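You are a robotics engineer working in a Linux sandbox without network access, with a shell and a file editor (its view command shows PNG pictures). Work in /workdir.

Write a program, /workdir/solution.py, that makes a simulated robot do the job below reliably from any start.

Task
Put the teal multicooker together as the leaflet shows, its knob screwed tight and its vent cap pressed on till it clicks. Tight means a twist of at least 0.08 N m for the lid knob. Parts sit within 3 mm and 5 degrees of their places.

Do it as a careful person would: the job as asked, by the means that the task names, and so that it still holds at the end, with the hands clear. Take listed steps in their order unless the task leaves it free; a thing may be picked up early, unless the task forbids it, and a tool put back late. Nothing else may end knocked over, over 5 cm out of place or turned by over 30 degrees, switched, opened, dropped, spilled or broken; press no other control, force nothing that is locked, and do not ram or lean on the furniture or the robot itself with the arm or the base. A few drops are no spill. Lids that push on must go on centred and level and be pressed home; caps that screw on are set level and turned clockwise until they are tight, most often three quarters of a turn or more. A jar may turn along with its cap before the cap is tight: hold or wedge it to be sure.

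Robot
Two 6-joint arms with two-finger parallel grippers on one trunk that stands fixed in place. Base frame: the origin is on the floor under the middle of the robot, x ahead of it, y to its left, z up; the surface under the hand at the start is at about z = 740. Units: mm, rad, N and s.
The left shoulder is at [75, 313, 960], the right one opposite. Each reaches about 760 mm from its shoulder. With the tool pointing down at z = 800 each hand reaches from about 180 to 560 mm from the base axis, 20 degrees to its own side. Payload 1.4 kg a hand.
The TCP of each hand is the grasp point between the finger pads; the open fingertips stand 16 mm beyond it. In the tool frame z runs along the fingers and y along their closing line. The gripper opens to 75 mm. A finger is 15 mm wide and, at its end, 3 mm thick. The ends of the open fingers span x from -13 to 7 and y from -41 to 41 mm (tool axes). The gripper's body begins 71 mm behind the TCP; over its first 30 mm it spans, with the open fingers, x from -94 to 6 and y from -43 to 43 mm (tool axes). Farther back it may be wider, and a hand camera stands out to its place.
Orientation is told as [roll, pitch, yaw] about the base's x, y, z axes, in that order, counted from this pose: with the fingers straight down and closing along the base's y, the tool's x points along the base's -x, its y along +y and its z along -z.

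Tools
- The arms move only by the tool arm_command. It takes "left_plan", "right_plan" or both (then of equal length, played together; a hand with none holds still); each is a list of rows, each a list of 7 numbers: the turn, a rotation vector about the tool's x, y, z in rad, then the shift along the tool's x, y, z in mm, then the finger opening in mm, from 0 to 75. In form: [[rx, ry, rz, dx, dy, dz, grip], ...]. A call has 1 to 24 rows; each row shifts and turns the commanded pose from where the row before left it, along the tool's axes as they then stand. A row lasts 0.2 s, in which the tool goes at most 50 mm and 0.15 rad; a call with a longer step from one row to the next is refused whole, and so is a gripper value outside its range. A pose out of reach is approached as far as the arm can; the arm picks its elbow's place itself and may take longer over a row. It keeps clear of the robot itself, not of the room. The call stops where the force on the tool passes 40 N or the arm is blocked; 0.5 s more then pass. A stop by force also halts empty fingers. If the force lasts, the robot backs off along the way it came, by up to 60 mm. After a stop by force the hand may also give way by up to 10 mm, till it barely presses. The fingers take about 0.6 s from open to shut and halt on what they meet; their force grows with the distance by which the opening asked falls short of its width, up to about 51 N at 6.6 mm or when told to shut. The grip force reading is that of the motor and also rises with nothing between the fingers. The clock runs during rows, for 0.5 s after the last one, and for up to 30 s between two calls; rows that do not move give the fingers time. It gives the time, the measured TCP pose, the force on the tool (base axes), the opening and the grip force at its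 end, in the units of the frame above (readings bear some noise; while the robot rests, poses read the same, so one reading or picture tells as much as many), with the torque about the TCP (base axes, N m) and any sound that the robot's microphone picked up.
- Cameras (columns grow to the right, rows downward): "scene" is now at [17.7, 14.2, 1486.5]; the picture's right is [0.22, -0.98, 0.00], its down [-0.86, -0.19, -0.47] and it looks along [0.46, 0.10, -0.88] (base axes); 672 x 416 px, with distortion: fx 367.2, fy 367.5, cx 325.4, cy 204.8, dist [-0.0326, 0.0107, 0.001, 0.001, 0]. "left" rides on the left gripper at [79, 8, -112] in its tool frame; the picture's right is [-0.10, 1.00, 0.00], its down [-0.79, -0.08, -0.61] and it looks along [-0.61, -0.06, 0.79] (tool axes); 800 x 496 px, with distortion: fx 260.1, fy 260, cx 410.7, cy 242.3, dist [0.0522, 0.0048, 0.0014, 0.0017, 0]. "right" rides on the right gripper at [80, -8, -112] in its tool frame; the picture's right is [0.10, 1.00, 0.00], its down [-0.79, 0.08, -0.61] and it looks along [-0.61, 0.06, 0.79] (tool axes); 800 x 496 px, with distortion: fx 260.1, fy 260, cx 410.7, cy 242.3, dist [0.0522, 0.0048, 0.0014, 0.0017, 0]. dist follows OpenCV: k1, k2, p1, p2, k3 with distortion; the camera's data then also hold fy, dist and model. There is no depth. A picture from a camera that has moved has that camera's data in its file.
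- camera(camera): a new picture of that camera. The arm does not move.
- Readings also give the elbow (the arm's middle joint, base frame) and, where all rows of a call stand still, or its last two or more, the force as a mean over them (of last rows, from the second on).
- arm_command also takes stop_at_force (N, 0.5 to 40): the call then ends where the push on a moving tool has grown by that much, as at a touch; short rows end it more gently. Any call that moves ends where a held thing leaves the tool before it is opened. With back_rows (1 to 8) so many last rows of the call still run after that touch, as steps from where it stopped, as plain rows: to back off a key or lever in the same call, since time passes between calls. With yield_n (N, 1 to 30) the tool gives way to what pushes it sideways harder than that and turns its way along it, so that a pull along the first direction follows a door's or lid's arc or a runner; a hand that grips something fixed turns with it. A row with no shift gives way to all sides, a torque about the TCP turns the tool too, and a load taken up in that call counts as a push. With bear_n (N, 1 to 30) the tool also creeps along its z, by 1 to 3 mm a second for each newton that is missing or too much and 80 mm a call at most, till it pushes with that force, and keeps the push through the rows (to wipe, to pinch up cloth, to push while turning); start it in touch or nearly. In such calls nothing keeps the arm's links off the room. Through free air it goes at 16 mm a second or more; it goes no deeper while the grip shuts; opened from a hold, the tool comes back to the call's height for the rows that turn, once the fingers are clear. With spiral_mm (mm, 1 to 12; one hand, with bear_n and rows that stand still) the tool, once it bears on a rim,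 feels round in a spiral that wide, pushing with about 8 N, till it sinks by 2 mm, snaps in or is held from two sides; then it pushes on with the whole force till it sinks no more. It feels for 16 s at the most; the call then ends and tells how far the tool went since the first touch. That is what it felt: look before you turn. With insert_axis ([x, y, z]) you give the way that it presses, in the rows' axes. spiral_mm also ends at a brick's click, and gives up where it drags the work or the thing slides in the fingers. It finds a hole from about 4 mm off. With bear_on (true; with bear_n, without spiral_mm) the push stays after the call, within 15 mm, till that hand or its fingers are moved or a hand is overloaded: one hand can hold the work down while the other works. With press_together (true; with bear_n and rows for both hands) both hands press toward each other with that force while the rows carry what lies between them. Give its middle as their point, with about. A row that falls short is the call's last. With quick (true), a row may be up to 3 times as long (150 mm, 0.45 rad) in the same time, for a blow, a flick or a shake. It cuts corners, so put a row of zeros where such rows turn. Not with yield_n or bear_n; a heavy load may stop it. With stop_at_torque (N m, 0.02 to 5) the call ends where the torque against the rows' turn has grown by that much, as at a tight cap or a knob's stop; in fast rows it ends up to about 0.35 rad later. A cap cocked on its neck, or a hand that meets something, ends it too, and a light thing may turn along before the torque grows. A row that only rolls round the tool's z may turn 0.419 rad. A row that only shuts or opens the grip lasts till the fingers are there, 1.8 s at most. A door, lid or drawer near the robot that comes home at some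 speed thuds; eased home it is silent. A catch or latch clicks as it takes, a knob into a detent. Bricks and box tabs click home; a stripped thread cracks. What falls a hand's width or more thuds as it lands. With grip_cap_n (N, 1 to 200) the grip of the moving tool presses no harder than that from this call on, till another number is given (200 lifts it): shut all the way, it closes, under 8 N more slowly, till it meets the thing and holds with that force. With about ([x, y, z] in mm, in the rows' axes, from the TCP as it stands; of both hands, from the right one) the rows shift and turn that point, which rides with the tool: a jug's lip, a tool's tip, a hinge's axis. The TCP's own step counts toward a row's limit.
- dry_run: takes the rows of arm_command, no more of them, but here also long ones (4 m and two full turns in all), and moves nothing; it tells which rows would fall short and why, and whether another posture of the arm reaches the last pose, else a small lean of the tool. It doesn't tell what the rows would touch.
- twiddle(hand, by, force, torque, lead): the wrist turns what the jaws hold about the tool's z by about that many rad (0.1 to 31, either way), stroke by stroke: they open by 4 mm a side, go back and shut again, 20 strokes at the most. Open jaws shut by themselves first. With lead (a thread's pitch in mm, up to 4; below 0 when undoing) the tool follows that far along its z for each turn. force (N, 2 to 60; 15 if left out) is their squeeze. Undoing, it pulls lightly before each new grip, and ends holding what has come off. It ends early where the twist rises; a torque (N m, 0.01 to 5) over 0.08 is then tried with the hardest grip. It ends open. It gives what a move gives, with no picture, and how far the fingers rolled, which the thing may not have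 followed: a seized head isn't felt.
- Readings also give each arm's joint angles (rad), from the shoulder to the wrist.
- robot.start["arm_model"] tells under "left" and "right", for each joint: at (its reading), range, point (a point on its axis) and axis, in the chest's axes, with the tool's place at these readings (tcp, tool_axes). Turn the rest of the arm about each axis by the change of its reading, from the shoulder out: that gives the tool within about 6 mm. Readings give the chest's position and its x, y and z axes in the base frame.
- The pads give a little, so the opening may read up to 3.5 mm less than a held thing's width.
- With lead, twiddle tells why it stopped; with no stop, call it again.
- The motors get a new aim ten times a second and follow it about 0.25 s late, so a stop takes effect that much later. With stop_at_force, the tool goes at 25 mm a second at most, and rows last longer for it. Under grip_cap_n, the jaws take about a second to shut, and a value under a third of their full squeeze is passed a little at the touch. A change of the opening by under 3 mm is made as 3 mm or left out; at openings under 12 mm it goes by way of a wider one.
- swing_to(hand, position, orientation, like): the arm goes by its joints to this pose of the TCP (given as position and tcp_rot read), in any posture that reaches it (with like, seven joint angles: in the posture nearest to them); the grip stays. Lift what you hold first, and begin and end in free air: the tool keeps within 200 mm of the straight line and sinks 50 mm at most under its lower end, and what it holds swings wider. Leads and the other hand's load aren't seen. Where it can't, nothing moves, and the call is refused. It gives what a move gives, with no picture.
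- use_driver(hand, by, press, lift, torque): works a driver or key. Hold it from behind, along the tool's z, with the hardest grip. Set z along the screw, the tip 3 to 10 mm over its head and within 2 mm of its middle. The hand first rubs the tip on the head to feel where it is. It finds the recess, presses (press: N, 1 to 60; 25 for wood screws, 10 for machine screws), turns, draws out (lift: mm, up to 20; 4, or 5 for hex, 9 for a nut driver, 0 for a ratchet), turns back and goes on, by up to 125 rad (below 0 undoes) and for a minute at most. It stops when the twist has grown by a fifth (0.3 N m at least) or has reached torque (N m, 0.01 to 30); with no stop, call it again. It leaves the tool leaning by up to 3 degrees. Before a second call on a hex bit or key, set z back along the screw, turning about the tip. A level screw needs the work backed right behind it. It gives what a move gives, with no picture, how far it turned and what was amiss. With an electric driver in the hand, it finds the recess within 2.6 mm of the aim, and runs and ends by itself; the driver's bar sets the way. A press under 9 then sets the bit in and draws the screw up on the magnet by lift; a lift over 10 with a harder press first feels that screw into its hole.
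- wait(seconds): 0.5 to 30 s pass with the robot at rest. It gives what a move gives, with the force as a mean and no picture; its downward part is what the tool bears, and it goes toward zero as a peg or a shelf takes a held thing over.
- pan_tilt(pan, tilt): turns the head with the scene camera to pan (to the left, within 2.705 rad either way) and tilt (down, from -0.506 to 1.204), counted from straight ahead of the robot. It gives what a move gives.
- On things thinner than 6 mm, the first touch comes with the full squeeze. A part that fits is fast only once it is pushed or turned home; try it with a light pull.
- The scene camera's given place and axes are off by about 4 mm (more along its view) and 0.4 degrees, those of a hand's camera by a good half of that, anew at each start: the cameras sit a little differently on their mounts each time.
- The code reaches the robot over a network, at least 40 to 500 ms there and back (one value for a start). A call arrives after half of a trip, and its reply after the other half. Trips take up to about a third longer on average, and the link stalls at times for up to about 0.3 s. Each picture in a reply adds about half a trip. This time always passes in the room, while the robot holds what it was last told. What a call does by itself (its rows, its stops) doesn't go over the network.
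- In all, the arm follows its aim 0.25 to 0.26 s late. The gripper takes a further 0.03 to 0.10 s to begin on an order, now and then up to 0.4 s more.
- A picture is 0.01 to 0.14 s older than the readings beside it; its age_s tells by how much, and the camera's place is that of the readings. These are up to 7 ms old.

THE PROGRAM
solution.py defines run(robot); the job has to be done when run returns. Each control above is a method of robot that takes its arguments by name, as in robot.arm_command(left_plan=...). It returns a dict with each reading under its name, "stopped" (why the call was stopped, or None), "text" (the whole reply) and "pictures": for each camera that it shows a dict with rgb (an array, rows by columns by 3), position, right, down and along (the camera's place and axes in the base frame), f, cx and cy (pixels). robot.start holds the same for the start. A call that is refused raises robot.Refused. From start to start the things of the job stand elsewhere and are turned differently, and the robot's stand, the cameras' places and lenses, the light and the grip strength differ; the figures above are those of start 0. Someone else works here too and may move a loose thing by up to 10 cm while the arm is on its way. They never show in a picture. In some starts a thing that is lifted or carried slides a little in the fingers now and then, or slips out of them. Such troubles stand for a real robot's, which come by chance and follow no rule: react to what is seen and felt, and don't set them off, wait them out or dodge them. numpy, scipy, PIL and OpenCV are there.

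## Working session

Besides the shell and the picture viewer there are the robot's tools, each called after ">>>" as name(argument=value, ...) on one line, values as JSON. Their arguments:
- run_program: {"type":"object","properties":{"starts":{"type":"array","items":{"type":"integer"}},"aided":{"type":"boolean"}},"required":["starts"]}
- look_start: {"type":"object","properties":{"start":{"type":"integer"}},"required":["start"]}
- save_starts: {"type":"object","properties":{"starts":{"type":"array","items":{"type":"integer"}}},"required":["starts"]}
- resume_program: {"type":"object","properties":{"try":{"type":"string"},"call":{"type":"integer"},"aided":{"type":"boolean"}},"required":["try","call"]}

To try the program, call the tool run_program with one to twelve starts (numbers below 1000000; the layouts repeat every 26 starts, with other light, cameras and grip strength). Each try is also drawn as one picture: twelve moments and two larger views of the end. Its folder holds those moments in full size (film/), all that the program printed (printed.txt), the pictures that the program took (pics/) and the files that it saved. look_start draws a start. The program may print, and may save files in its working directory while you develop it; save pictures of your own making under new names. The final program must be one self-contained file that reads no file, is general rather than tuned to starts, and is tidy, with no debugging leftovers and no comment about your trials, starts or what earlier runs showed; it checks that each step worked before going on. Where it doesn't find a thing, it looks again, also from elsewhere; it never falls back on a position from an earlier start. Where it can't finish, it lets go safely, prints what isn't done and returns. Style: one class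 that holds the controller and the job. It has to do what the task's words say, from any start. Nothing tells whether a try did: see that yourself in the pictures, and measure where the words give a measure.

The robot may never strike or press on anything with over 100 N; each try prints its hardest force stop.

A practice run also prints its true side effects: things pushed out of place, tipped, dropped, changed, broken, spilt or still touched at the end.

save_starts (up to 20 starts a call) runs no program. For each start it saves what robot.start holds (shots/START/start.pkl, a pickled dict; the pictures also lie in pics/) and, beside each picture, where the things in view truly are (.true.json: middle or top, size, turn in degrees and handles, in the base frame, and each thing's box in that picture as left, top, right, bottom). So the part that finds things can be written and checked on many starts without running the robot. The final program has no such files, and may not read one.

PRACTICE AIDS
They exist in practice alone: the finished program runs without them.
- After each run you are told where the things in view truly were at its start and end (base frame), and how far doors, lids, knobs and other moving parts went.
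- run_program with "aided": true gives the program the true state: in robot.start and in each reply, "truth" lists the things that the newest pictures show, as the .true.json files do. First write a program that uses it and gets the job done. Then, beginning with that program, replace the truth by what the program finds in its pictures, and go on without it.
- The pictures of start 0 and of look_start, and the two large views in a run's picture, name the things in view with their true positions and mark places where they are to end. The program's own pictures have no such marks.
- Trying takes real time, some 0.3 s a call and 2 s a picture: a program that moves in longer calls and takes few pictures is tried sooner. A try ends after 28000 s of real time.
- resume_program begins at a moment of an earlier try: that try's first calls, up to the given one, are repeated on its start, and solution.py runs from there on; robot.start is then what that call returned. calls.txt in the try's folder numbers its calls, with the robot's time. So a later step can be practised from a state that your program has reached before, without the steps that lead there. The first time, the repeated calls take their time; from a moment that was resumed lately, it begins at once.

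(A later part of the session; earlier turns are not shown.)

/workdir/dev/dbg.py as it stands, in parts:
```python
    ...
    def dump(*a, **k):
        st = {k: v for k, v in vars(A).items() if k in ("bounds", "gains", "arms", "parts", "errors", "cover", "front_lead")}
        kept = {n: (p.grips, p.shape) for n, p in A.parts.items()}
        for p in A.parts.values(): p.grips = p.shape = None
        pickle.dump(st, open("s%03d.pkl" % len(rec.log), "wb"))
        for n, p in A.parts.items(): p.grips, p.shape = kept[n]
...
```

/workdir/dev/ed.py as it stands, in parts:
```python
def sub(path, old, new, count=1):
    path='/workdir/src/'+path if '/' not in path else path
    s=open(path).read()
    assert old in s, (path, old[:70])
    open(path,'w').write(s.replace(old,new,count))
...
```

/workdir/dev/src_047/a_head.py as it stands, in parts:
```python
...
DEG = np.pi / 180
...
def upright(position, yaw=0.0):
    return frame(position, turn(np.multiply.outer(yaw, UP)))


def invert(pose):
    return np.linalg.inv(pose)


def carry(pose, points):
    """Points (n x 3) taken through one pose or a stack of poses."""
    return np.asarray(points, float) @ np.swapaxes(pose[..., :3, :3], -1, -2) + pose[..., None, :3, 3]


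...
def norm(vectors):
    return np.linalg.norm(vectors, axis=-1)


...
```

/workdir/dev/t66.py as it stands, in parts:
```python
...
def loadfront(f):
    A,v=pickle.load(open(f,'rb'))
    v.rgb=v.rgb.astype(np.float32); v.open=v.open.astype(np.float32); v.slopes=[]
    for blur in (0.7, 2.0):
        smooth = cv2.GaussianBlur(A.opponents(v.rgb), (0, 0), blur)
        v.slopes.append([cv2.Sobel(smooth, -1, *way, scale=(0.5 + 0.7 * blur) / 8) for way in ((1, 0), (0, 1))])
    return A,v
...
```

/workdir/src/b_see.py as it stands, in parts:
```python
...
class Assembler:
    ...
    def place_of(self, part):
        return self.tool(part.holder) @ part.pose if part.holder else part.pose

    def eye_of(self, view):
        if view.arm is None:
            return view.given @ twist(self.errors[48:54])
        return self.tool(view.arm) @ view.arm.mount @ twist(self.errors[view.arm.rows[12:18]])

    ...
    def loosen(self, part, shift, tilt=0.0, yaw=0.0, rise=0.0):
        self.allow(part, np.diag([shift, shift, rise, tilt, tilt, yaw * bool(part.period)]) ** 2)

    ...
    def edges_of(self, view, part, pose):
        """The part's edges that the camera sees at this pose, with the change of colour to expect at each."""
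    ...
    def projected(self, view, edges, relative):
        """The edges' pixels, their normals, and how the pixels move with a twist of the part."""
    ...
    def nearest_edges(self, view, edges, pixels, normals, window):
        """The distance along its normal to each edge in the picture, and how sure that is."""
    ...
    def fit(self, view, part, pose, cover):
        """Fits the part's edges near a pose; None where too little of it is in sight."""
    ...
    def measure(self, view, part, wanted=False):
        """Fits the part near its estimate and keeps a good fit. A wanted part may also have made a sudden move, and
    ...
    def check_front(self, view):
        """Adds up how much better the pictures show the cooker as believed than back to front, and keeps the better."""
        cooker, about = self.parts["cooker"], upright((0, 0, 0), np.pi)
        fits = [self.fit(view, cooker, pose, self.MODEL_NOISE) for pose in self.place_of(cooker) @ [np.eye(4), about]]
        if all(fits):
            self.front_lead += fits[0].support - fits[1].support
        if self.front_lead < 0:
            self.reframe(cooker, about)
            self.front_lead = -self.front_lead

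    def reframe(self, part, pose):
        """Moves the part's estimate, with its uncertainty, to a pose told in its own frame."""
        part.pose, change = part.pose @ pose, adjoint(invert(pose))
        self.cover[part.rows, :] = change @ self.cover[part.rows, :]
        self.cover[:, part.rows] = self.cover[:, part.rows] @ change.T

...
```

```bash
cd /workdir; python3 - <<'E'
exec(open('dev/ed.py').read())
sub('src/b_see.py','''        """Adds up how much better the pictures show the cooker as believed than back to front, and keeps the better."""
        cooker, about = self.parts["cooker"], upright((0, 0, 0), np.pi)
        fits = [self.fit(view, cooker, pose, self.MODEL_NOISE) for pose in self.place_of(cooker) @ [np.eye(4), about]]
        if all(fits):
            self.front_lead += fits[0].support - fits[1].support
''','''        """Adds up how much better the pictures show the cooker as believed than back to front, and keeps the better."""
        cooker, about = self.parts["cooker"], upright((0, 0, 0), np.pi)
        for sign, pose in zip((1, -1), self.place_of(cooker) @ [np.eye(4), about]):
            relative, edges = invert(self.eye_of(view)) @ pose, self.edges_of(view, cooker, pose)
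            offset, sure = self.nearest_edges(view, edges, *self.projected(view, edges, relative)[:2], 4.5)
            near = np.abs(offset) < 1 + 1.8 * view.focal[0] / norm(carry(relative, edges.points))
            self.front_lead += sign * edges.trust @ (sure * near - 0.5)
''')
E
diff src/b_see.py dev/src_047/b_see.py | head -30
cat > dev/t68.py <<'E'
__name__='x'
exec(open('/workdir/dev/t66.py').read())
half=int(sys.argv[1]); R=[]
for f in sorted(glob.glob('/tmp/front_*.pkl'))[half::2]:
    A,v=loadfront(f); c=A.parts['cooker']
    A.front_lead=1000.; A.check_front(v); a=A.front_lead-1000
    A.reframe(c,about); A.loosen(c,3.0,yaw=3*DEG); s=A.measure(v,c,True)
    A.front_lead=1000.; A.check_front(v); b=1000-A.front_lead
    R.append((os.path.basename(f)[6:-4],v.camera,a,b,s or 0))
pickle.dump(R,open(f'/tmp/R68_{half}.pkl','wb'))
E
(python3 dev/t68.py 0 & python3 dev/t68.py 1; wait)
python3 - <<'E'
import pickle,numpy as np
np.set_printoptions(suppress=True,linewidth=200)
R=sorted(pickle.load(open('/tmp/R68_0.pkl','rb'))+pickle.load(open('/tmp/R68_1.pkl','rb')))
X=np.array([r[2:] for r in R],float); sc=np.array([r[1]=='scene' for r in R]); run=np.array([r[0][:-4] for r in R])
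for k,n in enumerate(['right belief','wrong belief']):
    x=X[:,k]
    for m,l in ((sc,'scene'),(~sc,'hand')):
        print(n,l,m.sum(),'neg',(x[m]<-1).sum(),'zero',(np.abs(x[m])<=1).sum(),'min',x[m].min().round(1),'pct',np.percentile(x[m],[5,25,50,75]).round(1))
    print('   runs with a negative running sum',[ (u,int((np.cumsum(x[run==u])<0).sum())) for u in np.unique(run) if np.cumsum(x[run==u]).min()<0])
E
```

```text
23,24c23,24
<         whether its turn is sure, play is how far off centre it may sit, enough is the share of its edges that a close
<         look has to show, and refuted lists the places where that failed."""
---
>         whether its turn is sure, enough is the share of its edges that a close look has to show, and refuted lists
>         the places where that failed."""
28c28
<             proud=0.0, play=1.2 if name == "lid" else 1.7, enough=0.5 if name == "pot" else 0.55,
---
>             proud=0.0, play=1.7, enough=0.5 if name == "pot" else 0.55,
527,531c527,529
<         for sign, pose in zip((1, -1), self.place_of(cooker) @ [np.eye(4), about]):
<             relative, edges = invert(self.eye_of(view)) @ pose, self.edges_of(view, cooker, pose)
<             offset, sure = self.nearest_edges(view, edges, *self.projected(view, edges, relative)[:2], 4.5)
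<             near = np.abs(offset) < 1 + 1.8 * view.focal[0] / norm(carry(relative, edges.points))
<             self.front_lead += sign * edges.trust @ (sure * near - 0.5)
---
>         fits = [self.fit(view, cooker, pose, self.MODEL_NOISE) for pose in self.place_of(cooker) @ [np.eye(4), about]]
>         if all(fits):
>             self.front_lead += fits[0].support - fits[1].support
right belief scene 102 neg 1 zero 1 min -4.4 pct [ 6.1 14.  17.4 21.1]
right belief hand 273 neg 1 zero 5 min -7.0 pct [ 4.5 12.4 24.5 39.6]
   runs with a negative running sum [(np.str_('044_start284'), 1)]
wrong belief scene 102 neg 2 zero 0 min -4.4 pct [ 6.4 12.2 16.6 20.5]
wrong belief hand 273 neg 1 zero 1 min -2.8 pct [ 5.6 14.8 29.  40.7]
   runs with a negative running sum [(np.str_('044_start284'), 1)]
```

```bash
cd /workdir; rm /tmp/front_*.pkl; cat runs/047_start313/printed.txt | head -30; grep -n -v FRONT runs/047_start313/trace.txt | sed -n 1,75p | cut -c1-230
```

```text
Setback: the left arm was stopped on its way.
Setback: the cap didn't go in.
The multicooker is together.
1:  4 look scene  
2:  4 TABLE {'front': np.float64(310.0), 'right': np.float64(-412.5), 'left': np.float64(612.5)}
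3:  4 FOUND scene rack [ 632.9 -108.2  740. ] yaw 0 share 0.98 [635.0, -114.0, 765.0]
4:  4 FOUND scene lid [ 459.3 -148.7  740. ] yaw 0 share 0.94 [461.0, -156.0, 763.0]
5:  4 FOUND scene pot [430.  364.7 740. ] yaw 0 share 0.70 [425.0, 359.0, 782.0]
7:  4 FOUND scene cooker [497.6 155.3 740. ] yaw -177 share 0.68 [500.0, 148.0, 792.0]
8:  4 FOUND scene basket [625.5 368.1 740. ] yaw -0 share 0.84 [619.0, 361.0, 763.0]
9:  4 FOUND scene knob [ 514.5 -340.7  740. ] yaw 0 share 1.00 [514.0, -349.0, 755.0]
10:  4 FOUND scene cap [681.5   8.  740. ] yaw -0 share 0.90 [680.0, 1.0, 749.0]
11:  4 FOUND scene cup [381.6 500.7 740. ] yaw 11 share 0.99 [375.0, 493.0, 766.0]
12:  4 FOUND scene paddle [449.8 551.8 740. ] yaw -137 share 0.78 [443.0, 542.0, 807.0]
13:  4 TAKE cooker left cost 23.2 heading 225 kind 1 tilt 8 spot [415. 170.] yaw 45 t 42
14:  5   travel left [ 20.8  51.9 149.7 105.5 148.  103.9] bias [-1.   3.4 -2.6  0.9  1.5  1.9]
16:  6 look left coo0.73 pot0.75 bas0.58 cup0.90  | cooker [501.6 151.7 740. ]  ERR [1.7 1.1 2.4] ttilt 0 dyaw -2
18:  9 look scene coo0.85 pot0.98 lid0.95 pad0.76 bas0.84 rac0.98 cup0.99 kno1.00 cap0.89 
19:  9 TAKE cooker left cost 23.7 heading 315 kind 0 tilt 16 spot [415. 170.] yaw 45 t 83
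20: 10   travel left [ 45.1  58.6 141.2  89.5 173.6 -21.8] bias [-1.9  2.6  5.1 -5.6  6.1 -3.6]
22: 11 look left coo0.77 lid0.91 rac0.90  | cooker [503.  154.9 740. ]  ERR [3.2 4.3 2.4] ttilt 0 dyaw -1
23: 12   slide l miss [ 0.5 -1.3  2.6] bias [-2  7  3 -3  4 -4] push 0.0  
24: 13   slide l miss [ 0.1  0.5 -0.8] bias [-1  9 -2  3  4 -4] push 0.0  
26: 14 look left coo0.74 lid0.87 rac0.94  | cooker [503.4 154.6 740. ]  ERR [3.6 4.1 2.4] ttilt 0 dyaw -1
27: 15   slide l miss [-1.9  0.2 -1.9] bias [-2  7 -2  0  3 -5] push 0.0  
28: 16   slide l miss [ 0.2 -0.3 -1.6] bias [-2  5 -3  3  1 -5] push 0.0  
30: 17 look left coo0.61 lid0.73 rac0.98  | cooker [503.5 154.6 740. ]  ERR [3.3 9.2 2.4] ttilt 0 dyaw 179
32: 20 look scene coo0.78 pot0.98 lid0.93 pad0.76 bas0.86 rac0.98 cup0.99 kno1.00 cap0.89 
33: 20 TAKE cooker left cost 23.1 heading 315 kind 0 tilt 16 spot [415. 170.] yaw 45 t 123
34: 21   travel left [ 44.2  60.1 138.5  90.  173.6 -22.5] bias [ 7.1  4.5 -3.8  3.4  0.2  2.6]
36: 22 look left coo0.77 lid0.93 rac0.95  | cooker [503.  154.5 740. ]  ERR [3.2 3.9 2.4] ttilt 0 dyaw -1
37: 23   slide l miss [ 1.5 -1.3  2.4] bias [5 5 1 2 4 2] push 0.0  
38: 24   slide l miss [ 0.1 -0.4 -0.4] bias [ 3  5 -1  4  7  1] push 0.0  
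40: 25 look left coo0.75 lid0.87 rac0.94  | cooker [503.  154.4 740. ]  ERR [3.2 3.8 2.4] ttilt 0 dyaw -1
41: 26   slide l miss [ 0.1 -1.4  0.9] bias [ 2  2  7 -3  8  0] push 0.0  
43: 27 look left coo0.62 lid0.75 rac0.98  | cooker [503.  154.5 740. ]  ERR [2.9 9.1 2.4] ttilt 0 dyaw 179
45: 30 look scene coo0.79 pot0.98 lid0.94 pad0.76 bas0.86 rac0.98 cup0.99 kno1.00 cap0.89 
46: 30 TAKE cooker left cost 23.1 heading 315 kind 0 tilt 16 spot [415. 170.] yaw 45 t 161
47: 31   travel left [ 44.4  60.3 138.3  90.3 173.6 -22.4] bias [ 4.7  5.2 -2.8  0.2  1.4  0.9]
49: 32 look left coo0.78 lid0.92 rac0.95  | cooker [502.7 154.4 740. ]  ERR [2.8 3.8 2.4] ttilt 0 dyaw -1
50: 33   slide l miss [ 1.2 -0.7  1.1] bias [ 4  4  2 -2  3 -1] push 0.0  
52: 34 look left coo0.74 lid0.89 rac0.95  | cooker [502.7 154.4 740. ]  ERR [2.8 3.8 2.4] ttilt 0 dyaw -1
53: 35   slide l miss [ 1.4 -0.9  1.7] bias [ 3  4  6 -3  5 -2] push 0.0  
55: 36 look left coo0.62 lid0.75 rac0.98  | cooker [502.7 154.5 740. ]  ERR [2.5 9.1 2.4] ttilt 0 dyaw 179
57: 39 look scene coo0.78 pot0.97 lid0.92 pad0.77 bas0.86 rac0.98 cup0.99 kno1.00 cap0.89 
58: 39 TAKE cooker left cost 23.1 heading 315 kind 0 tilt 16 spot [415. 170.] yaw 45 t 193
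59: 40   travel left [ 44.5  60.3 138.3  90.3 173.6 -22.5] bias [ 5.5  0.6 -3.7  4.2 -0.2  2.5]
61: 41 look left coo0.77 lid0.93 rac0.92  | cooker [502.3 154.4 740. ]  ERR [2.2 9.  2.4] ttilt 0 dyaw 179
63: 44 look scene coo0.78 pot0.97 lid0.92 bas0.86 pad0.76 rac0.98 cup0.99 kno1.00 cap0.89 
64: 44 TAKE cooker left cost 23.2 heading 315 kind 0 tilt 16 spot [415. 170.] yaw 45 t 223
65: 45   travel left [ 44.5  60.3 138.2  90.5 173.7 -22.8] bias [  7.5   7.7 -11.6  10.3  -0.3   2.9]
67: 46 look left coo0.78 lid0.93 rac0.95  | cooker [502.1 154.3 740. ]  ERR [2.2 3.7 2.4] ttilt 0 dyaw -1
68: 47   slide l miss [ 0.1 -1.8  2.6] bias [ 4  4  2 -2  5 -1] push 0.0  
69: 48   slide l miss [-0.3 -1.1 -2. ] bias [ 1  0  3 -2  7 -2] push 0.0  
71: 49 look left coo0.74 lid0.89 rac0.94  | cooker [502.  154.5 740. ]  ERR [1.9 9.1 2.4] ttilt 0 dyaw 179
73: 52 look scene coo0.78 pot0.97 lid0.91 bas0.86 pad0.76 rac0.98 cup0.99 kno1.00 cap0.94 
74: 52 TAKE cooker left cost 23.2 heading 315 kind 0 tilt 16 spot [415. 170.] yaw 45 t 245
75: 53   travel left [ 44.3  60.2 138.3  90.5 173.7 -22.9] bias [ 5.1  2.   0.7 -1.1  2.3 -0.3]
77: 54 look left coo0.79 lid0.92 rac0.95  | cooker [501.9 154.3 740. ]  ERR [2.  3.7 2.4] ttilt 0 dyaw -1
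78: 55   slide l miss [ 0.1 -0.6  1.6] bias [ 3  6 -3  3  6 -2] push 0.0  
80: 56 look left coo0.75 lid0.88 rac0.94  | cooker [501.9 154.2 740. ]  ERR [2.  3.6 2.4] ttilt 0 dyaw -1
81: 57   slide l miss [ 1.2 -1.2  1.4] bias [ 2  6  1  2  7 -1] push 0.0  
82: 58   slide l miss [ 0.5  0.7 -0.6] bias [2 6 0 3 9 1] push 0.0  
84: 59 look left coo0.62 lid0.73 rac0.98  | cooker [501.8 154.5 740. ]  ERR [2.  3.9 2.4] ttilt 0 dyaw -1
85: 60   slide l miss [-2.5 -1.3 -2.9] bias [ 1  4 -4  6  4  3] push 0.0  
86: 61   slide l miss [-1.  -0.6 -1. ] bias [ 1  3 -5  6  0  4] push 0.0  
87: 62   slide l miss [-1.2 -0.6 -1.2] bias [ 1  1 -4  5 -4  4] push 0.0  
88: 63   fingers 0 14.1
90: 64 look left coo0.61 lid0.74 rac0.90  | cooker [502.7 153.9 740.5]  inhand [19.8 72.9 90.4] [ -48.3   -0.9 -172.8] ERR [2.2 8.4 2.9] ttilt 0 dyaw 180
91: 65   slide l miss [-4.   1.5 -5. ] bias [ 0 -5 -5  2 -3  4] push 9.0  
92: 66   slide l miss [-3.  -0.1 -2.2] bias [ 1 -8 -4 -3 -7  2] push 9.0  
94: 67 look left coo0.73 lid0.81 rac0.88  | cooker [499.  154.4 759.9]  inhand [20.2 73.  90.3] [ -48.5   -1.  -173.1] ERR [3.3 9.9 4.3] ttilt 1 dyaw 180
95: 67 STAND cooker
96: 69 RECOVER Setback: the left arm was stopped on its way.
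97: 73 look scene pot0.06 lid0.91 bas0.86 pad0.76 rac0.98 cup0.97 kno1.00 cap0.94 
98: 73 FORGET pot
99: 73 FOUND scene pot [425.5 413.9 740. ] yaw -0 share 0.98 [423.0, 407.0, 782.0]
100: 73 STAND cooker
```

```bash
cd /workdir; cat src/d_plan.py
```

```text
    # ------------------------------------------------------------ planning

    # Balls (x, y, z, radius) that cover a finger, whose pad is at y = 0, and the rest of the hand.
    FINGER_BALLS = np.array(
        [(x, thick / 2, z, max(thick / 2, 2.5))
         for z, back, thick in ((13.5, -9, 4), (8, -13, 5), (2, -17, 6), (-6, -23, 8), (-16, -32, 11),
                                (-28, -47, 17), (-43, -78, 24), (-58, -90, 26))
         for x in np.linspace(7 - max(thick / 2, 2.5), back + max(thick / 2, 2.5), 3 + (z < -20))])
    HAND_BALLS = np.array(
        [(x, y, -79, 18) for x in (-78, -43, -8) for y in (-30, 0, 30)]
        + [(-44, 0, z, 36) for z in (-110, -140, -170)]
        + [(x, 0, -125, 12) for x in (5, 30, 55)] + [(89, y, -123, 21) for y in (-12, 12)], float)
    TILTS = np.array([-24, -16, -8, 0, 8, 16, 24, 32, 40, 46, 51, 60]) * DEG

    def hand_balls(self, gap):
        finger = self.FINGER_BALLS + [0, gap / 2, 0, 0]
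        return np.vstack([finger, finger * [1, -1, 1, 1], self.HAND_BALLS])

    def balls_of(self, arm, joints, gap):
        """Middles and radii of balls that cover the hand, wrist and forearm at these joint readings."""
        links, hand = self.true_links(arm, joints), self.hand_balls(gap)
        groups = [(5, hand[:, :3], hand[:, 3]), (4, [(-35, 0, -5), (-62, 0, -5)], [38, 38]),
                  (2, np.outer(np.linspace(0, arm.lengths[1], 6), UP), [58, 48, 36, 32, 32, 42])]
        return (np.concatenate([carry(links[..., k, :, :], points) for k, points, _ in groups], -2),
                np.concatenate([radii for _, _, radii in groups]))

    def bodies_but(self, *parts):
        return [(part.shape, part.pose) for part in self.known_parts() if not part.holder and part not in parts]

    @staticmethod
    def gaps_to(bodies, balls, radii):
        """The least gap between each set of balls and the bodies, up to about 60 mm."""
        gaps, radii = np.full(balls.shape[:-1], 60.0), np.broadcast_to(radii, balls.shape[:-1])
        for shape, pose in bodies:
            local = carry(invert(pose), balls)
            near = (norm(local - shape.middle) - radii < shape.size + 60) & (local[..., 2] - radii < shape.height + 60)
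            gaps[near] = np.minimum(gaps[near], distance_to(shape, local[near]) - radii[near])
        return gaps.min(-1)

    def gaps_to_room(self, balls, radii):
        """The least gap to the wall, the counter, the leaflets behind the parts and the robot's own plate."""
        x, y, z = np.moveaxis(balls, -1, 0)
        table = self.bounds
        back = max([table.front + 412] + [pose[0, 3] + 35 for _, pose in self.bodies_but()])
        gaps = [y - table.right + 10,
                np.maximum(table.left + 25 - y, z - 935), np.maximum(table.left + 80 - y, z - 1200),
                np.maximum(back + 0.15 * (z - TABLE_Z) - x, z - 1020), np.maximum(x - 178, z - 913)]
        return (np.min(gaps, 0) - radii).min(-1)

    def strain(self, arm, joints):
        """The cost of a posture: high near a joint's end or a straight elbow, endless beyond."""
        low, high = self.limits_of(arm)
        margin = np.minimum(joints - low, high - joints)
        margin[..., 2] = np.minimum(margin[..., 2], (joints[..., 2] - arm.zeros[2] - 0.2) / 2.5)
        with np.errstate(invalid="ignore"):
            return np.where(margin.min(-1) > 0.05, 4 * np.exp(-np.maximum(margin, 0) / 0.1).sum(-1), np.inf)

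    def grasps_of(self, part):
        """All ways to hold the part, as arrays over the hand's heading (24 steps) and the kind of hold. blindness is
        the cost of having the camera so steep over the part that it hardly sees the foot."""
        grips, sides, tilts = zip(*[(grip, side, tilt) for grip in part.grips
                                    for side in ((-1, 1) if grip.radius else (1,)) for tilt in self.TILTS])
        ahead = np.array([frame((0, side * grip.radius, grip.height), turn((0, -tilt, 0)) @ FINGERS_DOWN) @ frame(-PAD)
                          for grip, side, tilt in zip(grips, sides, tilts)])
        costs = np.array([[grip.cost if heading in grip.headings else np.inf for grip in grips]
                          for heading in range(0, 360, 15)])
        costs[:, [grip.radius > 0 and tilt < -20 * DEG for grip, tilt in zip(grips, tilts)]] = np.inf
        askew = np.array(tilts) / DEG - [grip.tilt for grip in grips]
        return SimpleNamespace(tools=upright((0, 0, 0), np.arange(24) * 15 * DEG)[:, None] @ ahead, grips=grips,
                               costs=costs + (askew / 22) ** 2, blindness=(np.minimum(askew + 10, 0) / 9) ** 2)

    def costs_at(self, arm, part, pose, rise, bodies, setting=False):
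        """For each grasp, the cost of having the hand on the part at this pose and so much above it."""
        grasps = self.grasps_of(part)
        joints = np.array([self.joints_to_reach(arm, shifted(pose, up * UP) @ grasps.tools)
                           for up in (0, rise / 2, rise)])
        costs = self.strain(arm, joints).max(0) + np.resize(part.failures[arm.hand, setting], len(grasps.grips))
        costs += np.nan_to_num(0.25 * joints[0, ..., 5] ** 2 + 1.5 * (joints[0, ..., 4] - np.pi / 2) ** 2)
        gaps = np.array([grip.width + 8 if setting else grip.opening for grip in grasps.grips])
        for gap in np.unique(gaps):
            tried = np.isfinite(costs) & (gaps == gap)
            if tried.any():
                balls, radii = self.balls_of(arm, joints[:, tried], gap)
                things = self.gaps_to(bodies, balls, radii).min(0) - (0 if setting else 3)
                room = self.gaps_to_room(balls, radii).min(0)
                floor = (balls[..., 2] - radii - TABLE_Z).min((0, 2))
                blocked = (things < 0) | (floor < 0.5) | (room < -12)
                costs[tried] += np.where(blocked, np.inf, 4 * np.exp(-things / 5) + 4 * np.exp(-room / 10))
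        if setting:
            costs += grasps.blindness
        else:
            sight = carry(pose @ grasps.tools[np.isfinite(costs)], np.linspace(arm.mount[:3, 3], PAD, 10)[:7])
            costs[np.isfinite(costs)] += 3 * (self.gaps_to(bodies, sight, 0.0) < 8)
        return costs

    def costs_of_arms(self, *arguments, **options):
        return np.array([self.costs_at(arm, *arguments, **options) for arm in self.arms.values()])

    def best_move(self, part, taking, setting, turns, first_turn=0):
        """The cheapest arm, grasp and turn (in steps of 15 degrees) for a move between two tables of costs."""
        taking = np.roll(taking, -first_turn, 1) + self.grasps_of(part).costs
        total = np.array([taking + np.roll(setting, -steps, 1) for steps in turns])
        turn_index, hand, *grasp = np.unravel_index(total.argmin(), total.shape)
        return SimpleNamespace(cost=total.min(), arm=self.arms[HANDS[hand]], grasp=tuple(grasp),
                               part=part, yaw=turns[turn_index] * 15 * DEG, spot=None)

    @staticmethod
    def turns_of(part):
        return range(0, 24, round(part.period / (15 * DEG)) or 1)

    def seat_of(self, part):
        """Where the part belongs: on the part under it, and as near to the cooker's own axis as that allows."""
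        under, cooker = (self.place_of(self.parts[name]) for name in (SEATS[part.name].under, "cooker"))
        seat = carry(under, [SEATS[part.name].place])[0]
        if part.name in ("rack", "basket", "lid"):
            seat[:2] += np.clip((cooker[:2, 3] - seat[:2]) / 2, -0.5, 0.5)
        return upright(seat, yaw_of(cooker))

    def lift_of(self, part):
        """How far the part has to rise to come free."""
        place = self.place_of(part)[:3, 3]
        if part.name in SEATS and place[2] > TABLE_Z + 20 and self.parts[SEATS[part.name].under].pose is not None:
            return max(self.seat_of(part)[2, 3] + SEATS[part.name].entry - place[2], 0) + 18
        return 22.0

    @staticmethod
    def hover_of(part):
        """How far above its grasp the hand stops to look."""
        return part.shape.height - part.grips[0].height + 40

    def taking_costs(self, part):
        """The costs of taking the part where it is; of a held part, only the present grasp counts."""
        grasps = self.grasps_of(part)
        if part.pose is None:
            return np.full((len(HANDS), *grasps.costs.shape), np.inf)
        if not part.holder:
            rise = max(self.hover_of(part), self.lift_of(part))
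            return self.costs_of_arms(part, part.pose, rise, self.bodies_but(part))
        misfit = norm((part.pose @ grasps.tools - np.eye(4))[..., :3, :] * [50, 50, 50, 1]).sum(-1) + grasps.costs / 100
        present = misfit == misfit.min()
        return np.array([np.where(present & (arm is part.holder), 0, np.inf) for arm in self.arms.values()])

    def crowding(self, part, places):
        """The cost of standing the part at each place: endless where it has no room on the table."""
        points = carry(places, part.shape.corners)
        gaps = np.minimum(self.gaps_to(self.bodies_but(part), points * [1, 1, 0] + (TABLE_Z + 10) * UP, 0.0),
                          self.gaps_to(self.bodies_but(part), points, 0.0))
        edge = points[..., part.shape.corners[:, 2] < 20, 0].min(-1) - self.bounds.front
        inside = np.array([self.overlaps(part, place) for place in places])
        costs = 8 * np.exp(-gaps / 18) + 4 * np.exp(-np.abs(edge) / 15)
        return np.where((gaps > 12) & (edge > 10) & ~inside, costs, np.inf)

    RELAY_COST, CAP_PUSH, KNOB_PUSH = 7.0, 34.0, 12.0

    def plan_relay(self, part, taking, seating):
        """The best move to a place on the table from where the part can be taken anew."""
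        spots = upright(table_grid(self.bounds.front + np.arange(40, 300, 35), range(-420, 421, 35)))
        crowding, best = self.crowding(part, spots), SimpleNamespace(cost=np.inf)
        reaches = np.array([norm(spots[:, :2, 3] - arm.base[:2]) for arm in self.arms.values()])
        takers, seaters = (np.isfinite(table).any((1, 2)) for table in (taking, seating))
        far = sum(np.abs(reaches[able] - 340).min(0, initial=1e4) for able in (takers, seaters))
        tried = []
        for index in np.argsort(crowding + far / 40):
            spot = spots[index]
            if len(tried) < 14 and np.isfinite(crowding[index]) and all(norm(spot[:2, 3] - t) > 60 for t in tried):
                tried.append(spot[:2, 3])
                there = self.costs_of_arms(part, spot, self.hover_of(part), self.bodies_but(part))
                for steps in range(round(part.period / (15 * DEG)) or 1):
                    move = self.best_move(part, taking, there, (np.array(self.turns_of(part)) + steps) % 24)
                    move.cost += self.best_move(part, there, seating, self.turns_of(part), steps).cost
                    move.cost, move.spot = move.cost + crowding[index] + self.RELAY_COST, spot
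                    turned = spot[None] @ upright((0, 0, 0), move.yaw)
                    if move.cost < best.cost and np.isfinite(self.crowding(part, turned)):
                        best = move
        return best

    def plan(self, part, direct=True):
        """The part's next move: to its seat or, where that is much easier, first to another place on the table."""
        taking = self.taking_costs(part)
        seating = self.costs_of_arms(part, self.seat_of(part), SEATS[part.name].entry + 20, self.bodies_but(part),
                                     setting=True)
        move = self.best_move(part, taking, seating + (0 if direct else np.inf), self.turns_of(part))
        if move.cost > seating.min() + 2 * self.RELAY_COST:
            move = min(move, self.plan_relay(part, taking, seating), key=lambda move: move.cost)
        if np.isfinite(move.cost):
            return move
        if direct and not part.holder and not np.isfinite(taking + self.grasps_of(part).costs).any():
            return self.plan_clearing(part)
        raise Setback(f"there is no way to move the {part.name}")

    def plan_clearing(self, part):
        """The move that takes away a neighbour which keeps the hands from the part."""
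        for other in self.known_parts():
            if other.name in SEATS and other is not part and not other.seated:
                costs = self.costs_of_arms(part, part.pose, self.hover_of(part), self.bodies_but(part, other))
                if np.isfinite(costs + self.grasps_of(part).costs).any():
                    return self.plan(other, direct=False)
        raise Setback(f"no hand reaches the {part.name}")

    def plan_stroke(self, part, pose, bodies, turns):
        """The arm and grasp that turn the part best, where it is, by one of these turns (in steps of 15 degrees)."""
        costs, moves = self.costs_of_arms(part, pose, 25, bodies), []
        for steps in turns:
            swept = np.mean([np.roll(costs, -step, 1) for step in range(min(steps, 0), max(steps, 0) + 1)], 0)
            moves.append(self.best_move(part, swept + 30 / max(abs(steps), 1), np.zeros_like(costs), [steps]))
        return min(moves, key=lambda move: move.cost)

    def plan_press(self, pose, bodies):
        """The arm and grasp that can best press the cap down at this pose."""
        cap = self.parts["cap"]
        costs = self.costs_of_arms(cap, pose, 25, bodies)
        for table, arm in zip(costs, self.arms.values()):
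            able = np.isfinite(table)
            if able.any():
                joints = self.joints_to_reach(arm, pose @ self.grasps_of(cap).tools[able])
                table[able] += np.maximum(self.CAP_PUSH - self.hardest_push(arm, joints), 0)
        return self.best_move(cap, costs, np.zeros_like(costs), [0])

    def ease_at(self, stand, takings):
        """The cost of pressing the cap and of putting the cup and the paddle into a cooker that stands so. A seat that
        is barely reached weighs far more than a part that has to be taken twice."""
        places = {"cooker": stand}
        for name, seat in SEATS.items():
            places[name] = places[seat.under] @ frame(seat.place)
        stack = [(SHAPES[name], places[name]) for name in ("cooker", "basket", "lid", "knob", "cap")]
        cost = 2 * self.plan_press(places["cap"], stack[:3]).cost
        for name, taking in takings.items():
            part = self.parts[name]
            seating = self.costs_of_arms(part, places[name], SEATS[name].entry + 20, stack, setting=True)
            easiest = (seating + self.grasps_of(part).costs).min()
            cost += min(self.best_move(part, taking, seating, self.turns_of(part)).cost, easiest + 2 * self.RELAY_COST)
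            cost += 3 * max(easiest - 5, 0)
        return cost

    def plan_stand(self):
        """The move that brings the cooker to where the arms reach all its seats; no spot if it stands well."""
        cooker = self.parts["cooker"]
        takings = {name: self.taking_costs(self.parts[name]) for name in ("cup", "paddle")}
        taking, pose = self.taking_costs(cooker), self.place_of(cooker)

        def knob_cost(spot):
            return 2 * self.plan_stroke(self.parts["knob"], shifted(spot, KNOB_HEIGHT * UP), [], (-4, -6, -9)).cost

        staying = np.inf if cooker.holder else knob_cost(pose) + self.ease_at(pose, takings) - 12
        best, yaws = SimpleNamespace(cost=staying, spot=None), np.arange(24) * 15 * DEG
        for spot in self.free_spots(cooker, yaws):
            crowding, cost = self.crowding(cooker, spot @ upright((0, 0, 0), yaws)), knob_cost(spot)
            there = self.costs_of_arms(cooker, spot, 22, self.bodies_but(cooker))
            for steps in range(self.random.integers(2), 24, 2):
                move = self.best_move(cooker, taking, there, [steps])
                move.cost, move.spot = move.cost / 2 + cost + crowding[steps], spot
                if move.cost < best.cost:
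                    move.cost += self.ease_at(spot @ upright((0, 0, 0), move.yaw), takings)
                    best = min(best, move, key=lambda move: move.cost)
        return best

    def free_spots(self, cooker, yaws):
        """A few places, well within reach of both arms, where the cooker has room at one of these turns."""
        places = table_grid(max(self.bounds.front + 105, 330) + np.arange(0, 161, 10), range(-170, 171, 10))
        reach = np.min([norm((places - arm.base)[:, :2]) for arm in self.arms.values()], 0)
        found = []
        for place in places[np.argsort(np.maximum(reach, 350) + np.abs(places[:, 1]) / 8)]:
            wanted = len(found) < 10 and all(norm(place - other) > 35 for other in found)
            if wanted and not self.overlaps(cooker, upright(place)):
                if np.isfinite(self.crowding(cooker, upright(place, yaws))).any():
                    found.append(place)
        return [upright(place) for place in found]

    def way_cost(self, arm, path, bodies):
        """The cost of a way through joint readings (length, nearness to things, a held part's tilt and height and the
        loose parts under it), the share of that which is risk, and how far it cuts into the room that it should keep.
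        """
        joints = along(path, np.linspace(0, 1, 49))
        tools = self.true_links(arm, joints)[:, 5]
        lengths = norm(np.diff(tools[:, :3, 3], axis=0)) + 80 * norm(np.diff(joints, axis=0))
        balls, radii = self.balls_of(arm, joints, max(arm.gap, arm.opening))
        risk = 0.0
        if arm.held:
            places = tools @ arm.held.pose
            tilts = np.arccos(np.minimum(places[:, 2, 2], 1))
            risk += ((tilts.max() - max(tilts[0], tilts[-1])) / (15 * DEG)) ** 2
            risk += (places[:, 2, 3].max() - places[[0, -1], 2, 3].max()) / 12
            for part in self.known_parts():
                if part.name in SEATS and not part.seated and not part.holder:
                    over = norm((places[1:] - part.pose)[:, :2, 3]) < arm.held.shape.girth + part.shape.girth + 10
                    risk += lengths @ over / 60
            balls = np.concatenate([balls, carry(places, arm.held.shape.corners[::2])], 1)
            radii = np.r_[radii, np.zeros(balls.shape[1] - len(radii))]
        gaps = np.array([self.gaps_to(bodies, balls, radii), self.gaps_to_room(balls, radii) + 10,
                         (balls[..., 2] - radii - TABLE_Z).min(1)])
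        cut = max(0, (np.minimum(gaps[:, [0, -1]].min(1), 15) - 2 - gaps.min(1)).max())
        risk += lengths @ np.exp((22 - gaps[:, 1:]) / 8).sum(0) / 30 + 20 * cut
        return SimpleNamespace(cost=lengths.sum() / 100 + risk, risk=risk, cut=cut, path=path)

    def route(self, arm, goal):
        """Joint waypoints to the goal, by way of a point over each end, that keep clear of everything."""
        bodies, ends, (low, high) = self.bodies_but(), np.array([arm.joints, goal]), self.limits_of(arm)
        tools, offsets = self.true_links(arm, ends)[:, 5], np.zeros((2, 3))
        best = self.way_cost(arm, ends, bodies)
        for attempt in range(600):
            searched = attempt >= (100 if arm.held else 25) or best.path is ends
            if searched and best.risk < 0.3 + attempt / 40 or attempt > 200 and not best.cut:
                break
            wide = min(60 + attempt, 200)
            fresh = self.random.uniform([-wide, -wide, 0], [60, wide, 260], (2, 3))
            fresh *= self.random.uniform(0, 1.2, (2, 1))
            changed = offsets + self.random.normal(0, [25, 25, 40], (2, 3))
            tried = np.where(self.random.random((2, 1)) < 0.3, offsets, changed if attempt % 2 else fresh)
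            vias = self.joints_to_reach(arm, frame(tried) @ tools)
            vias[:, 3:] = np.clip(vias[:, 3:], low[3:] + 0.1, high[3:] - 0.1)
            if np.isfinite(self.strain(arm, vias)).all():
                way = self.way_cost(arm, np.vstack([ends[0], vias, ends[1]]), bodies)
                if way.cost < best.cost:
                    best, offsets = way, tried
        if best.cut > 6:
            raise Setback(f"there is no clear way for the {arm.hand} arm")
        return best.path[1:]
```

```bash
cd /workdir; python3 - <<'E'
exec(open('dev/load.py').read())
log=pickle.load(open('runs/047_start313/log.pkl','rb'))
for i in range(65,76):
    n,kw,r=log[i]
    print(i,n,{k:(len(v) if isinstance(v,list) else v) for k,v in kw.items()},r.get('stopped'),r.get('heard'),r['left_position'],r['left_wrist_force'],np.round(r['left_joint angles'],2) if 'left_joint angles' in r else '')
    if i in (68,69): print(r['text'][:900])
    for t in r.get('truth',[]):
        if t['name'] in ('inner pot','mini multicooker'): print('     ',t['name'],t['centre'],t['yaw'])
E
grep -n "RECOVER\|FORGET\|END" runs/047_start313/trace.txt | cut -c1-260; sed -n 100,112p <(grep -v FRONT runs/047_start313/trace.txt) | cut -c1-200
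```

```text
65 arm_command {'left_plan': 5} None None [446.1, 102.7, 848.0] [-4.4, 1.7, -9.8] [ 0.4  0.7  0.   1.5  0.8  1.4 -0.2]
      mini multicooker [496.0, 150.0, 808.0] 3.0
      inner pot [425.0, 359.0, 782.0] -77.0
66 arm_command {'left_plan': 1} None None [447.0, 102.0, 851.3] [-0.7, 0.1, -9.8] [ 0.4  0.7  0.   1.5  0.8  1.4 -0.2]
      mini multicooker [496.0, 147.0, 810.0] 3.0
      inner pot [425.0, 359.0, 782.0] -77.0
96: 69 RECOVER Setback: the left arm was stopped on its way.
98: 73 FORGET pot
369:334 RECOVER Setback: the cap didn't go in.
712:689 END pot[0.7 +0] rac[2.8 +1] bas[0.7 +0] lid[0.9 +0 y+0] cap[1.8 +0] kno[0.9 +0] cup[1.0 +0 y+0] pad[1.3 +0 y+0]
 98   fingers 0 3.0
 99 look left coo0.78 pot0.68 cup0.58 rac0.99  | pot [427.1 413.9 740.3]  inhand [ 7.6 64.7 86. ] [-0.5 -0.   0.1] ERR [ 2.   6.5 -0.2] ttilt 0
100   slide l miss [-3.9 -0.5 -4.9] bias [ 1  1 -4  3  3  1] push 1.5  
101   slide l miss [-2.5 -0.1 -2.3] bias [ 2 -1 -7  4  3  1] push 1.5  
102 look left coo0.84 pot0.66 pad0.45 cup0.50 rac0.90  | pot [425.2 413.5 760. ]  inhand [ 7.3 64.9 86.1] [-0.5 -0.   0.1] ERR [3.5 6.2 0.5] ttilt 1
102 INSERT pot
103   travel left [ 50.3  37.4 148.9 117.5 170.4 -24.1] bias [ 3.   1.6 -4.2 -0.1  1.1  2. ]
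104 look left coo0.73 pot0.78 lid0.93  | pot [416.8 171.1 867.1] off [ 0.   2.4 87.6] tilt 0.2 yaw 0.0 inhand [ 7.7 64.8 85.8] [-0.4  0.2  0.1] ERR [ 3.9  4.9 -0.4] ttilt 1 | cooker [416.8 168.6 740. 
105   slide l miss [ 1.3 -0.7  3.1] bias [ 3  3  0 -3  1  3] push 1.5 off [ 1.3 -0.7 76.4] tilt 0.3 yaw 0.0 
106   slide l miss [ 1.  -0.6  1.1] bias [ 3  6  0 -1  0  4] push 1.5 off [ 1.  -0.6 74.4] tilt 0.3 yaw 0.0 
107 look left coo0.69 pot0.73 lid0.95  | pot [417.8 168.6 854.1] off [ 1.  -0.  74.6] tilt 0.2 yaw 0.0 inhand [ 7.8 64.7 85.7] [-0.4  0.3  0.1] ERR [ 3.7  4.7 -0.4] ttilt 1 | cooker [416.8 168.6 740. 
108   slide l miss [-0.6  0.4 -1. ] bias [ 4  9 -6  3 -1  4] push 1.5 off [-0.6  0.4 70.6] tilt 0.1 yaw 0.0 
109   slide l miss [ 0.5 -0.6  1. ] bias [ 4  9 -5  3 -1  3] push 1.5 off [ 0.5 -0.6 69.5] tilt 0.2 yaw 0.0 Traceback (most recent call last):
  File "<stdin>", line 5, in <module>
KeyError: 'left_position'
```

```bash
cd /workdir; python3 - <<'E'
exec(open('dev/load.py').read())
log=pickle.load(open('runs/047_start313/log.pkl','rb'))
for i in range(65,78):
    n,kw,r=log[i]
    print(i,n,{k:(len(v) if isinstance(v,list) else v) for k,v in kw.items()},r.get('stopped'),r.get('heard'),r.get('left_position'),r.get('left_wrist_force'),np.round(r['left_joint angles'],2).tolist() if 'left_joint angles' in r else '')
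    if i in (68,69): print(r['text'][:900])
    for t in r.get('truth',[]):
        if t['name'] in ('inner pot','mini multicooker'): print('     ',t['name'],t['centre'],t['yaw'])
E
grep -n "^ *\(6[7-9]\|7[0-9]\) " runs/047_start313/trace.txt | cut -c1-200
```

```text
65 arm_command {'left_plan': 5} None None [446.1, 102.7, 848.0] [-4.4, 1.7, -9.8] [0.44, 0.65, 0.0, 1.48, 0.78, 1.44, -0.22]
      mini multicooker [496.0, 150.0, 808.0] 3.0
      inner pot [425.0, 359.0, 782.0] -77.0
66 arm_command {'left_plan': 1} None None [447.0, 102.0, 851.3] [-0.7, 0.1, -9.8] [0.44, 0.65, 0.0, 1.47, 0.78, 1.43, -0.22]
      mini multicooker [496.0, 147.0, 810.0] 3.0
      inner pot [425.0, 359.0, 782.0] -77.0
67 camera {'camera': 'left'} None None None None 
      mini multicooker [496.0, 147.0, 810.0] 3.0
      inner pot [425.0, 359.0, 782.0] -77.0
68 arm_command {'left_plan': 24} None None [365.4, 111.0, 894.0] [9.0, -5.5, -7.7] [0.57, 0.52, 0.0, 1.5, 1.27, 1.35, -1.51]
time: 333.2
left_position: [365.4, 111.0, 894.0]
left_tcp_rot: [-0.164, -0.204, -2.052]
left_wrist_force: [9.0, -5.5, -7.7]
left_torque: [0.22, 0.6, 0.07]
left_finger_gap: 14.1
left_grasp_force: 53.0
left_joint angles: [0.574, 0.52, 0.0, 1.499, 1.269, 1.354, -1.511]
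left_elbow: [186.9, 217.9, 1189.1]
right_position: [343.9, -297.4, 1266.9]
right_tcp_rot: [0.014, -1.142, -0.002]
right_wrist_force: [-0.3, 0.2, 1.0]
right_torque: [0.01, 0.05, 0.01]
right_finger_gap: 39.9
right_grasp_force: 0.1
right_joint angles: [0.003, -0.351, 0.0, 1.251, 1.1, 1.562, 0.002]
right_elbow: [-11.0, -299.9, 1208.1]
left joints allow a turn about the tool's z of: [0.524, -3.665]
chest position: [0.1, 0.1, 960.1]
chest axes: [[1.0, 0.0, -0.0001], [0.0, 1.0, 0.0], [0.0001, 0.0, 1.0]]
head pan, tilt: [0.051, 1.0]
      mini multicooker [421.0, 72.0, 844.0] -79.0
      inner pot [425.0, 359.0, 782.0] -77.0
69 arm_command {'left_plan': 18} None None [397.0, 261.0, 860.3] [-0.9, 0.6, -8.3] [0.14, 0.53, 0.0, 1.63, 1.27, 1.4, -2.05]
time: 337.6
left_position: [397.0, 261.0, 860.3]
left_tcp_rot: [-0.19, -0.281, -2.141]
left_wrist_force: [-0.9, 0.6, -8.3]
left_torque: [0.25, 0.5, 0.04]
left_finger_gap: 14.1
left_grasp_force: 53.2
left_joint angles: [0.145, 0.531, 0.0, 1.634, 1.271, 1.4, -2.049]
left_elbow: [212.1, 278.1, 1187.7]
right_position: [343.9, -297.5, 1266.9]
right_tcp_rot: [0.014, -1.142, -0.004]
right_wrist_force: [0.3, -0.2, -0.5]
right_torque: [-0.03, -0.01, -0.01]
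right_finger_gap: 39.9
right_grasp_force: 0.1
right_joint angles: [0.003, -0.351, 0.0, 1.251, 1.1, 1.562, 0.002]
right_elbow: [-11.0, -299.9, 1208.1]
left joints allow a turn about the tool's z of: [0.0, -4.189]
chest position: [0.1, 0.2, 960.1]
chest axes: [[1.0, 0.0, -0.0001], [0.0, 1.0, -0.0001], [0.0001, 0.0001, 1.0]]
head pan, tilt: [0.051, 1.0]
      mini multicooker [445.0, 216.0, 809.0] -86.0
      inner pot [423.0, 406.0, 782.0] -77.0
70 arm_command {'left_plan': 1} None None [394.2, 260.4, 860.5] [-1.4, 1.4, -9.6] [0.15, 0.53, 0.0, 1.64, 1.28, 1.4, -2.05]
      mini multicooker [442.0, 216.0, 809.0] -86.0
      inner pot [423.0, 407.0, 782.0] -77.0
71 arm_command {'left_plan': 24} None None [293.5, 171.7, 1175.1] [-2.5, -0.2, -18.0] [0.5, -0.38, 0.0, 1.48, 1.25, 1.37, -0.8]
      mini multicooker [371.0, 176.0, 1182.0] -35.0
      inner pot [423.0, 407.0, 782.0] -77.0
72 arm_command {'left_plan': 17} None None [345.6, 305.6, 1275.1] [-2.0, -2.1, -17.3] [-0.0, -0.36, 0.0, 1.26, 1.06, 1.6, 0.0]
      mini multicooker [368.0, 381.0, 1264.0] 60.0
      inner pot [423.0, 407.0, 782.0] -77.0
73 camera {'camera': 'scene'} None None None None 
      mini multicooker [368.0, 381.0, 1264.0] 60.0
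      inner pot [423.0, 407.0, 782.0] -77.0
74 arm_command {'left_plan': 24} None None [425.8, 120.4, 1019.1] [-8.3, 4.0, -13.8] [0.42, 0.41, 0.0, 1.16, 1.37, 1.72, 1.31]
      mini multicooker [379.0, 163.0, 970.0] 92.0
      inner pot [423.0, 407.0, 782.0] -77.0
75 arm_command {'left_plan': 14} None None [472.4, 127.9, 852.3] [0.3, -0.9, -8.6] [0.37, 0.76, 0.0, 1.27, 1.1, 1.77, 1.48]
      mini multicooker [413.0, 162.0, 812.0] 105.0
      inner pot [423.0, 407.0, 782.0] -77.0
76 camera {'camera': 'left'} None None None None 
      mini multicooker [413.0, 162.0, 812.0] 105.0
      inner pot [423.0, 407.0, 782.0] -77.0
77 arm_command {'left_plan': 2} None None [472.6, 130.1, 839.1] [1.6, 0.2, -8.4] [0.37, 0.77, 0.0, 1.3, 1.06, 1.78, 1.47]
      mini multicooker [414.0, 165.0, 799.0] 105.0
      inner pot [423.0, 407.0, 782.0] -77.0
93: 67 FRONT left 13 yaw -177 3.0
94: 67 look left coo0.73 lid0.81 rac0.88  | cooker [499.  154.4 759.9]  inhand [20.2 73.  90.3] [ -48.5   -1.  -173.1] ERR [3.3 9.9 4.3] ttilt 1 dyaw 180
95: 67 STAND cooker
96: 69 RECOVER Setback: the left arm was stopped on its way.
97: 73 look scene pot0.06 lid0.91 bas0.86 pad0.76 rac0.98 cup0.97 kno1.00 cap0.94 
98: 73 FORGET pot
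99: 73 FOUND scene pot [425.5 413.9 740. ] yaw -0 share 0.98 [423.0, 407.0, 782.0]
100: 73 STAND cooker
101: 75   travel left [ 37.   75.6 127.7 108.3 139.3 147.5] bias [ 1.  10.  -7.3  8.2 -8.5 -4.2]
102: 76 FRONT left 6 yaw -75 60.0
103: 76 look left coo0.75 pot0.84 cap0.98  | cooker [412.  164.3 761.1]  inhand [21.3 73.3 89.7] [ -49.5   -1.2 -173. ] ERR [-2.8  2.6  3.6] ttilt 2 dyaw -180
104: 76 SETDOWN cooker [415. 170.]
105: 77   slide l miss [-3.3 -1.7  0.2] bias [  2  10  -7   4 -16  -4] push 9.0  
106: 78   slide l miss [-1.6 -0.3 -1.5] bias [  2   8  -9   4 -18  -4] push 9.0  
107: 79   slide l miss [-0.4 -0.8  1.1] bias [  2   8  -9   4 -18  -4] push 9.0  
```

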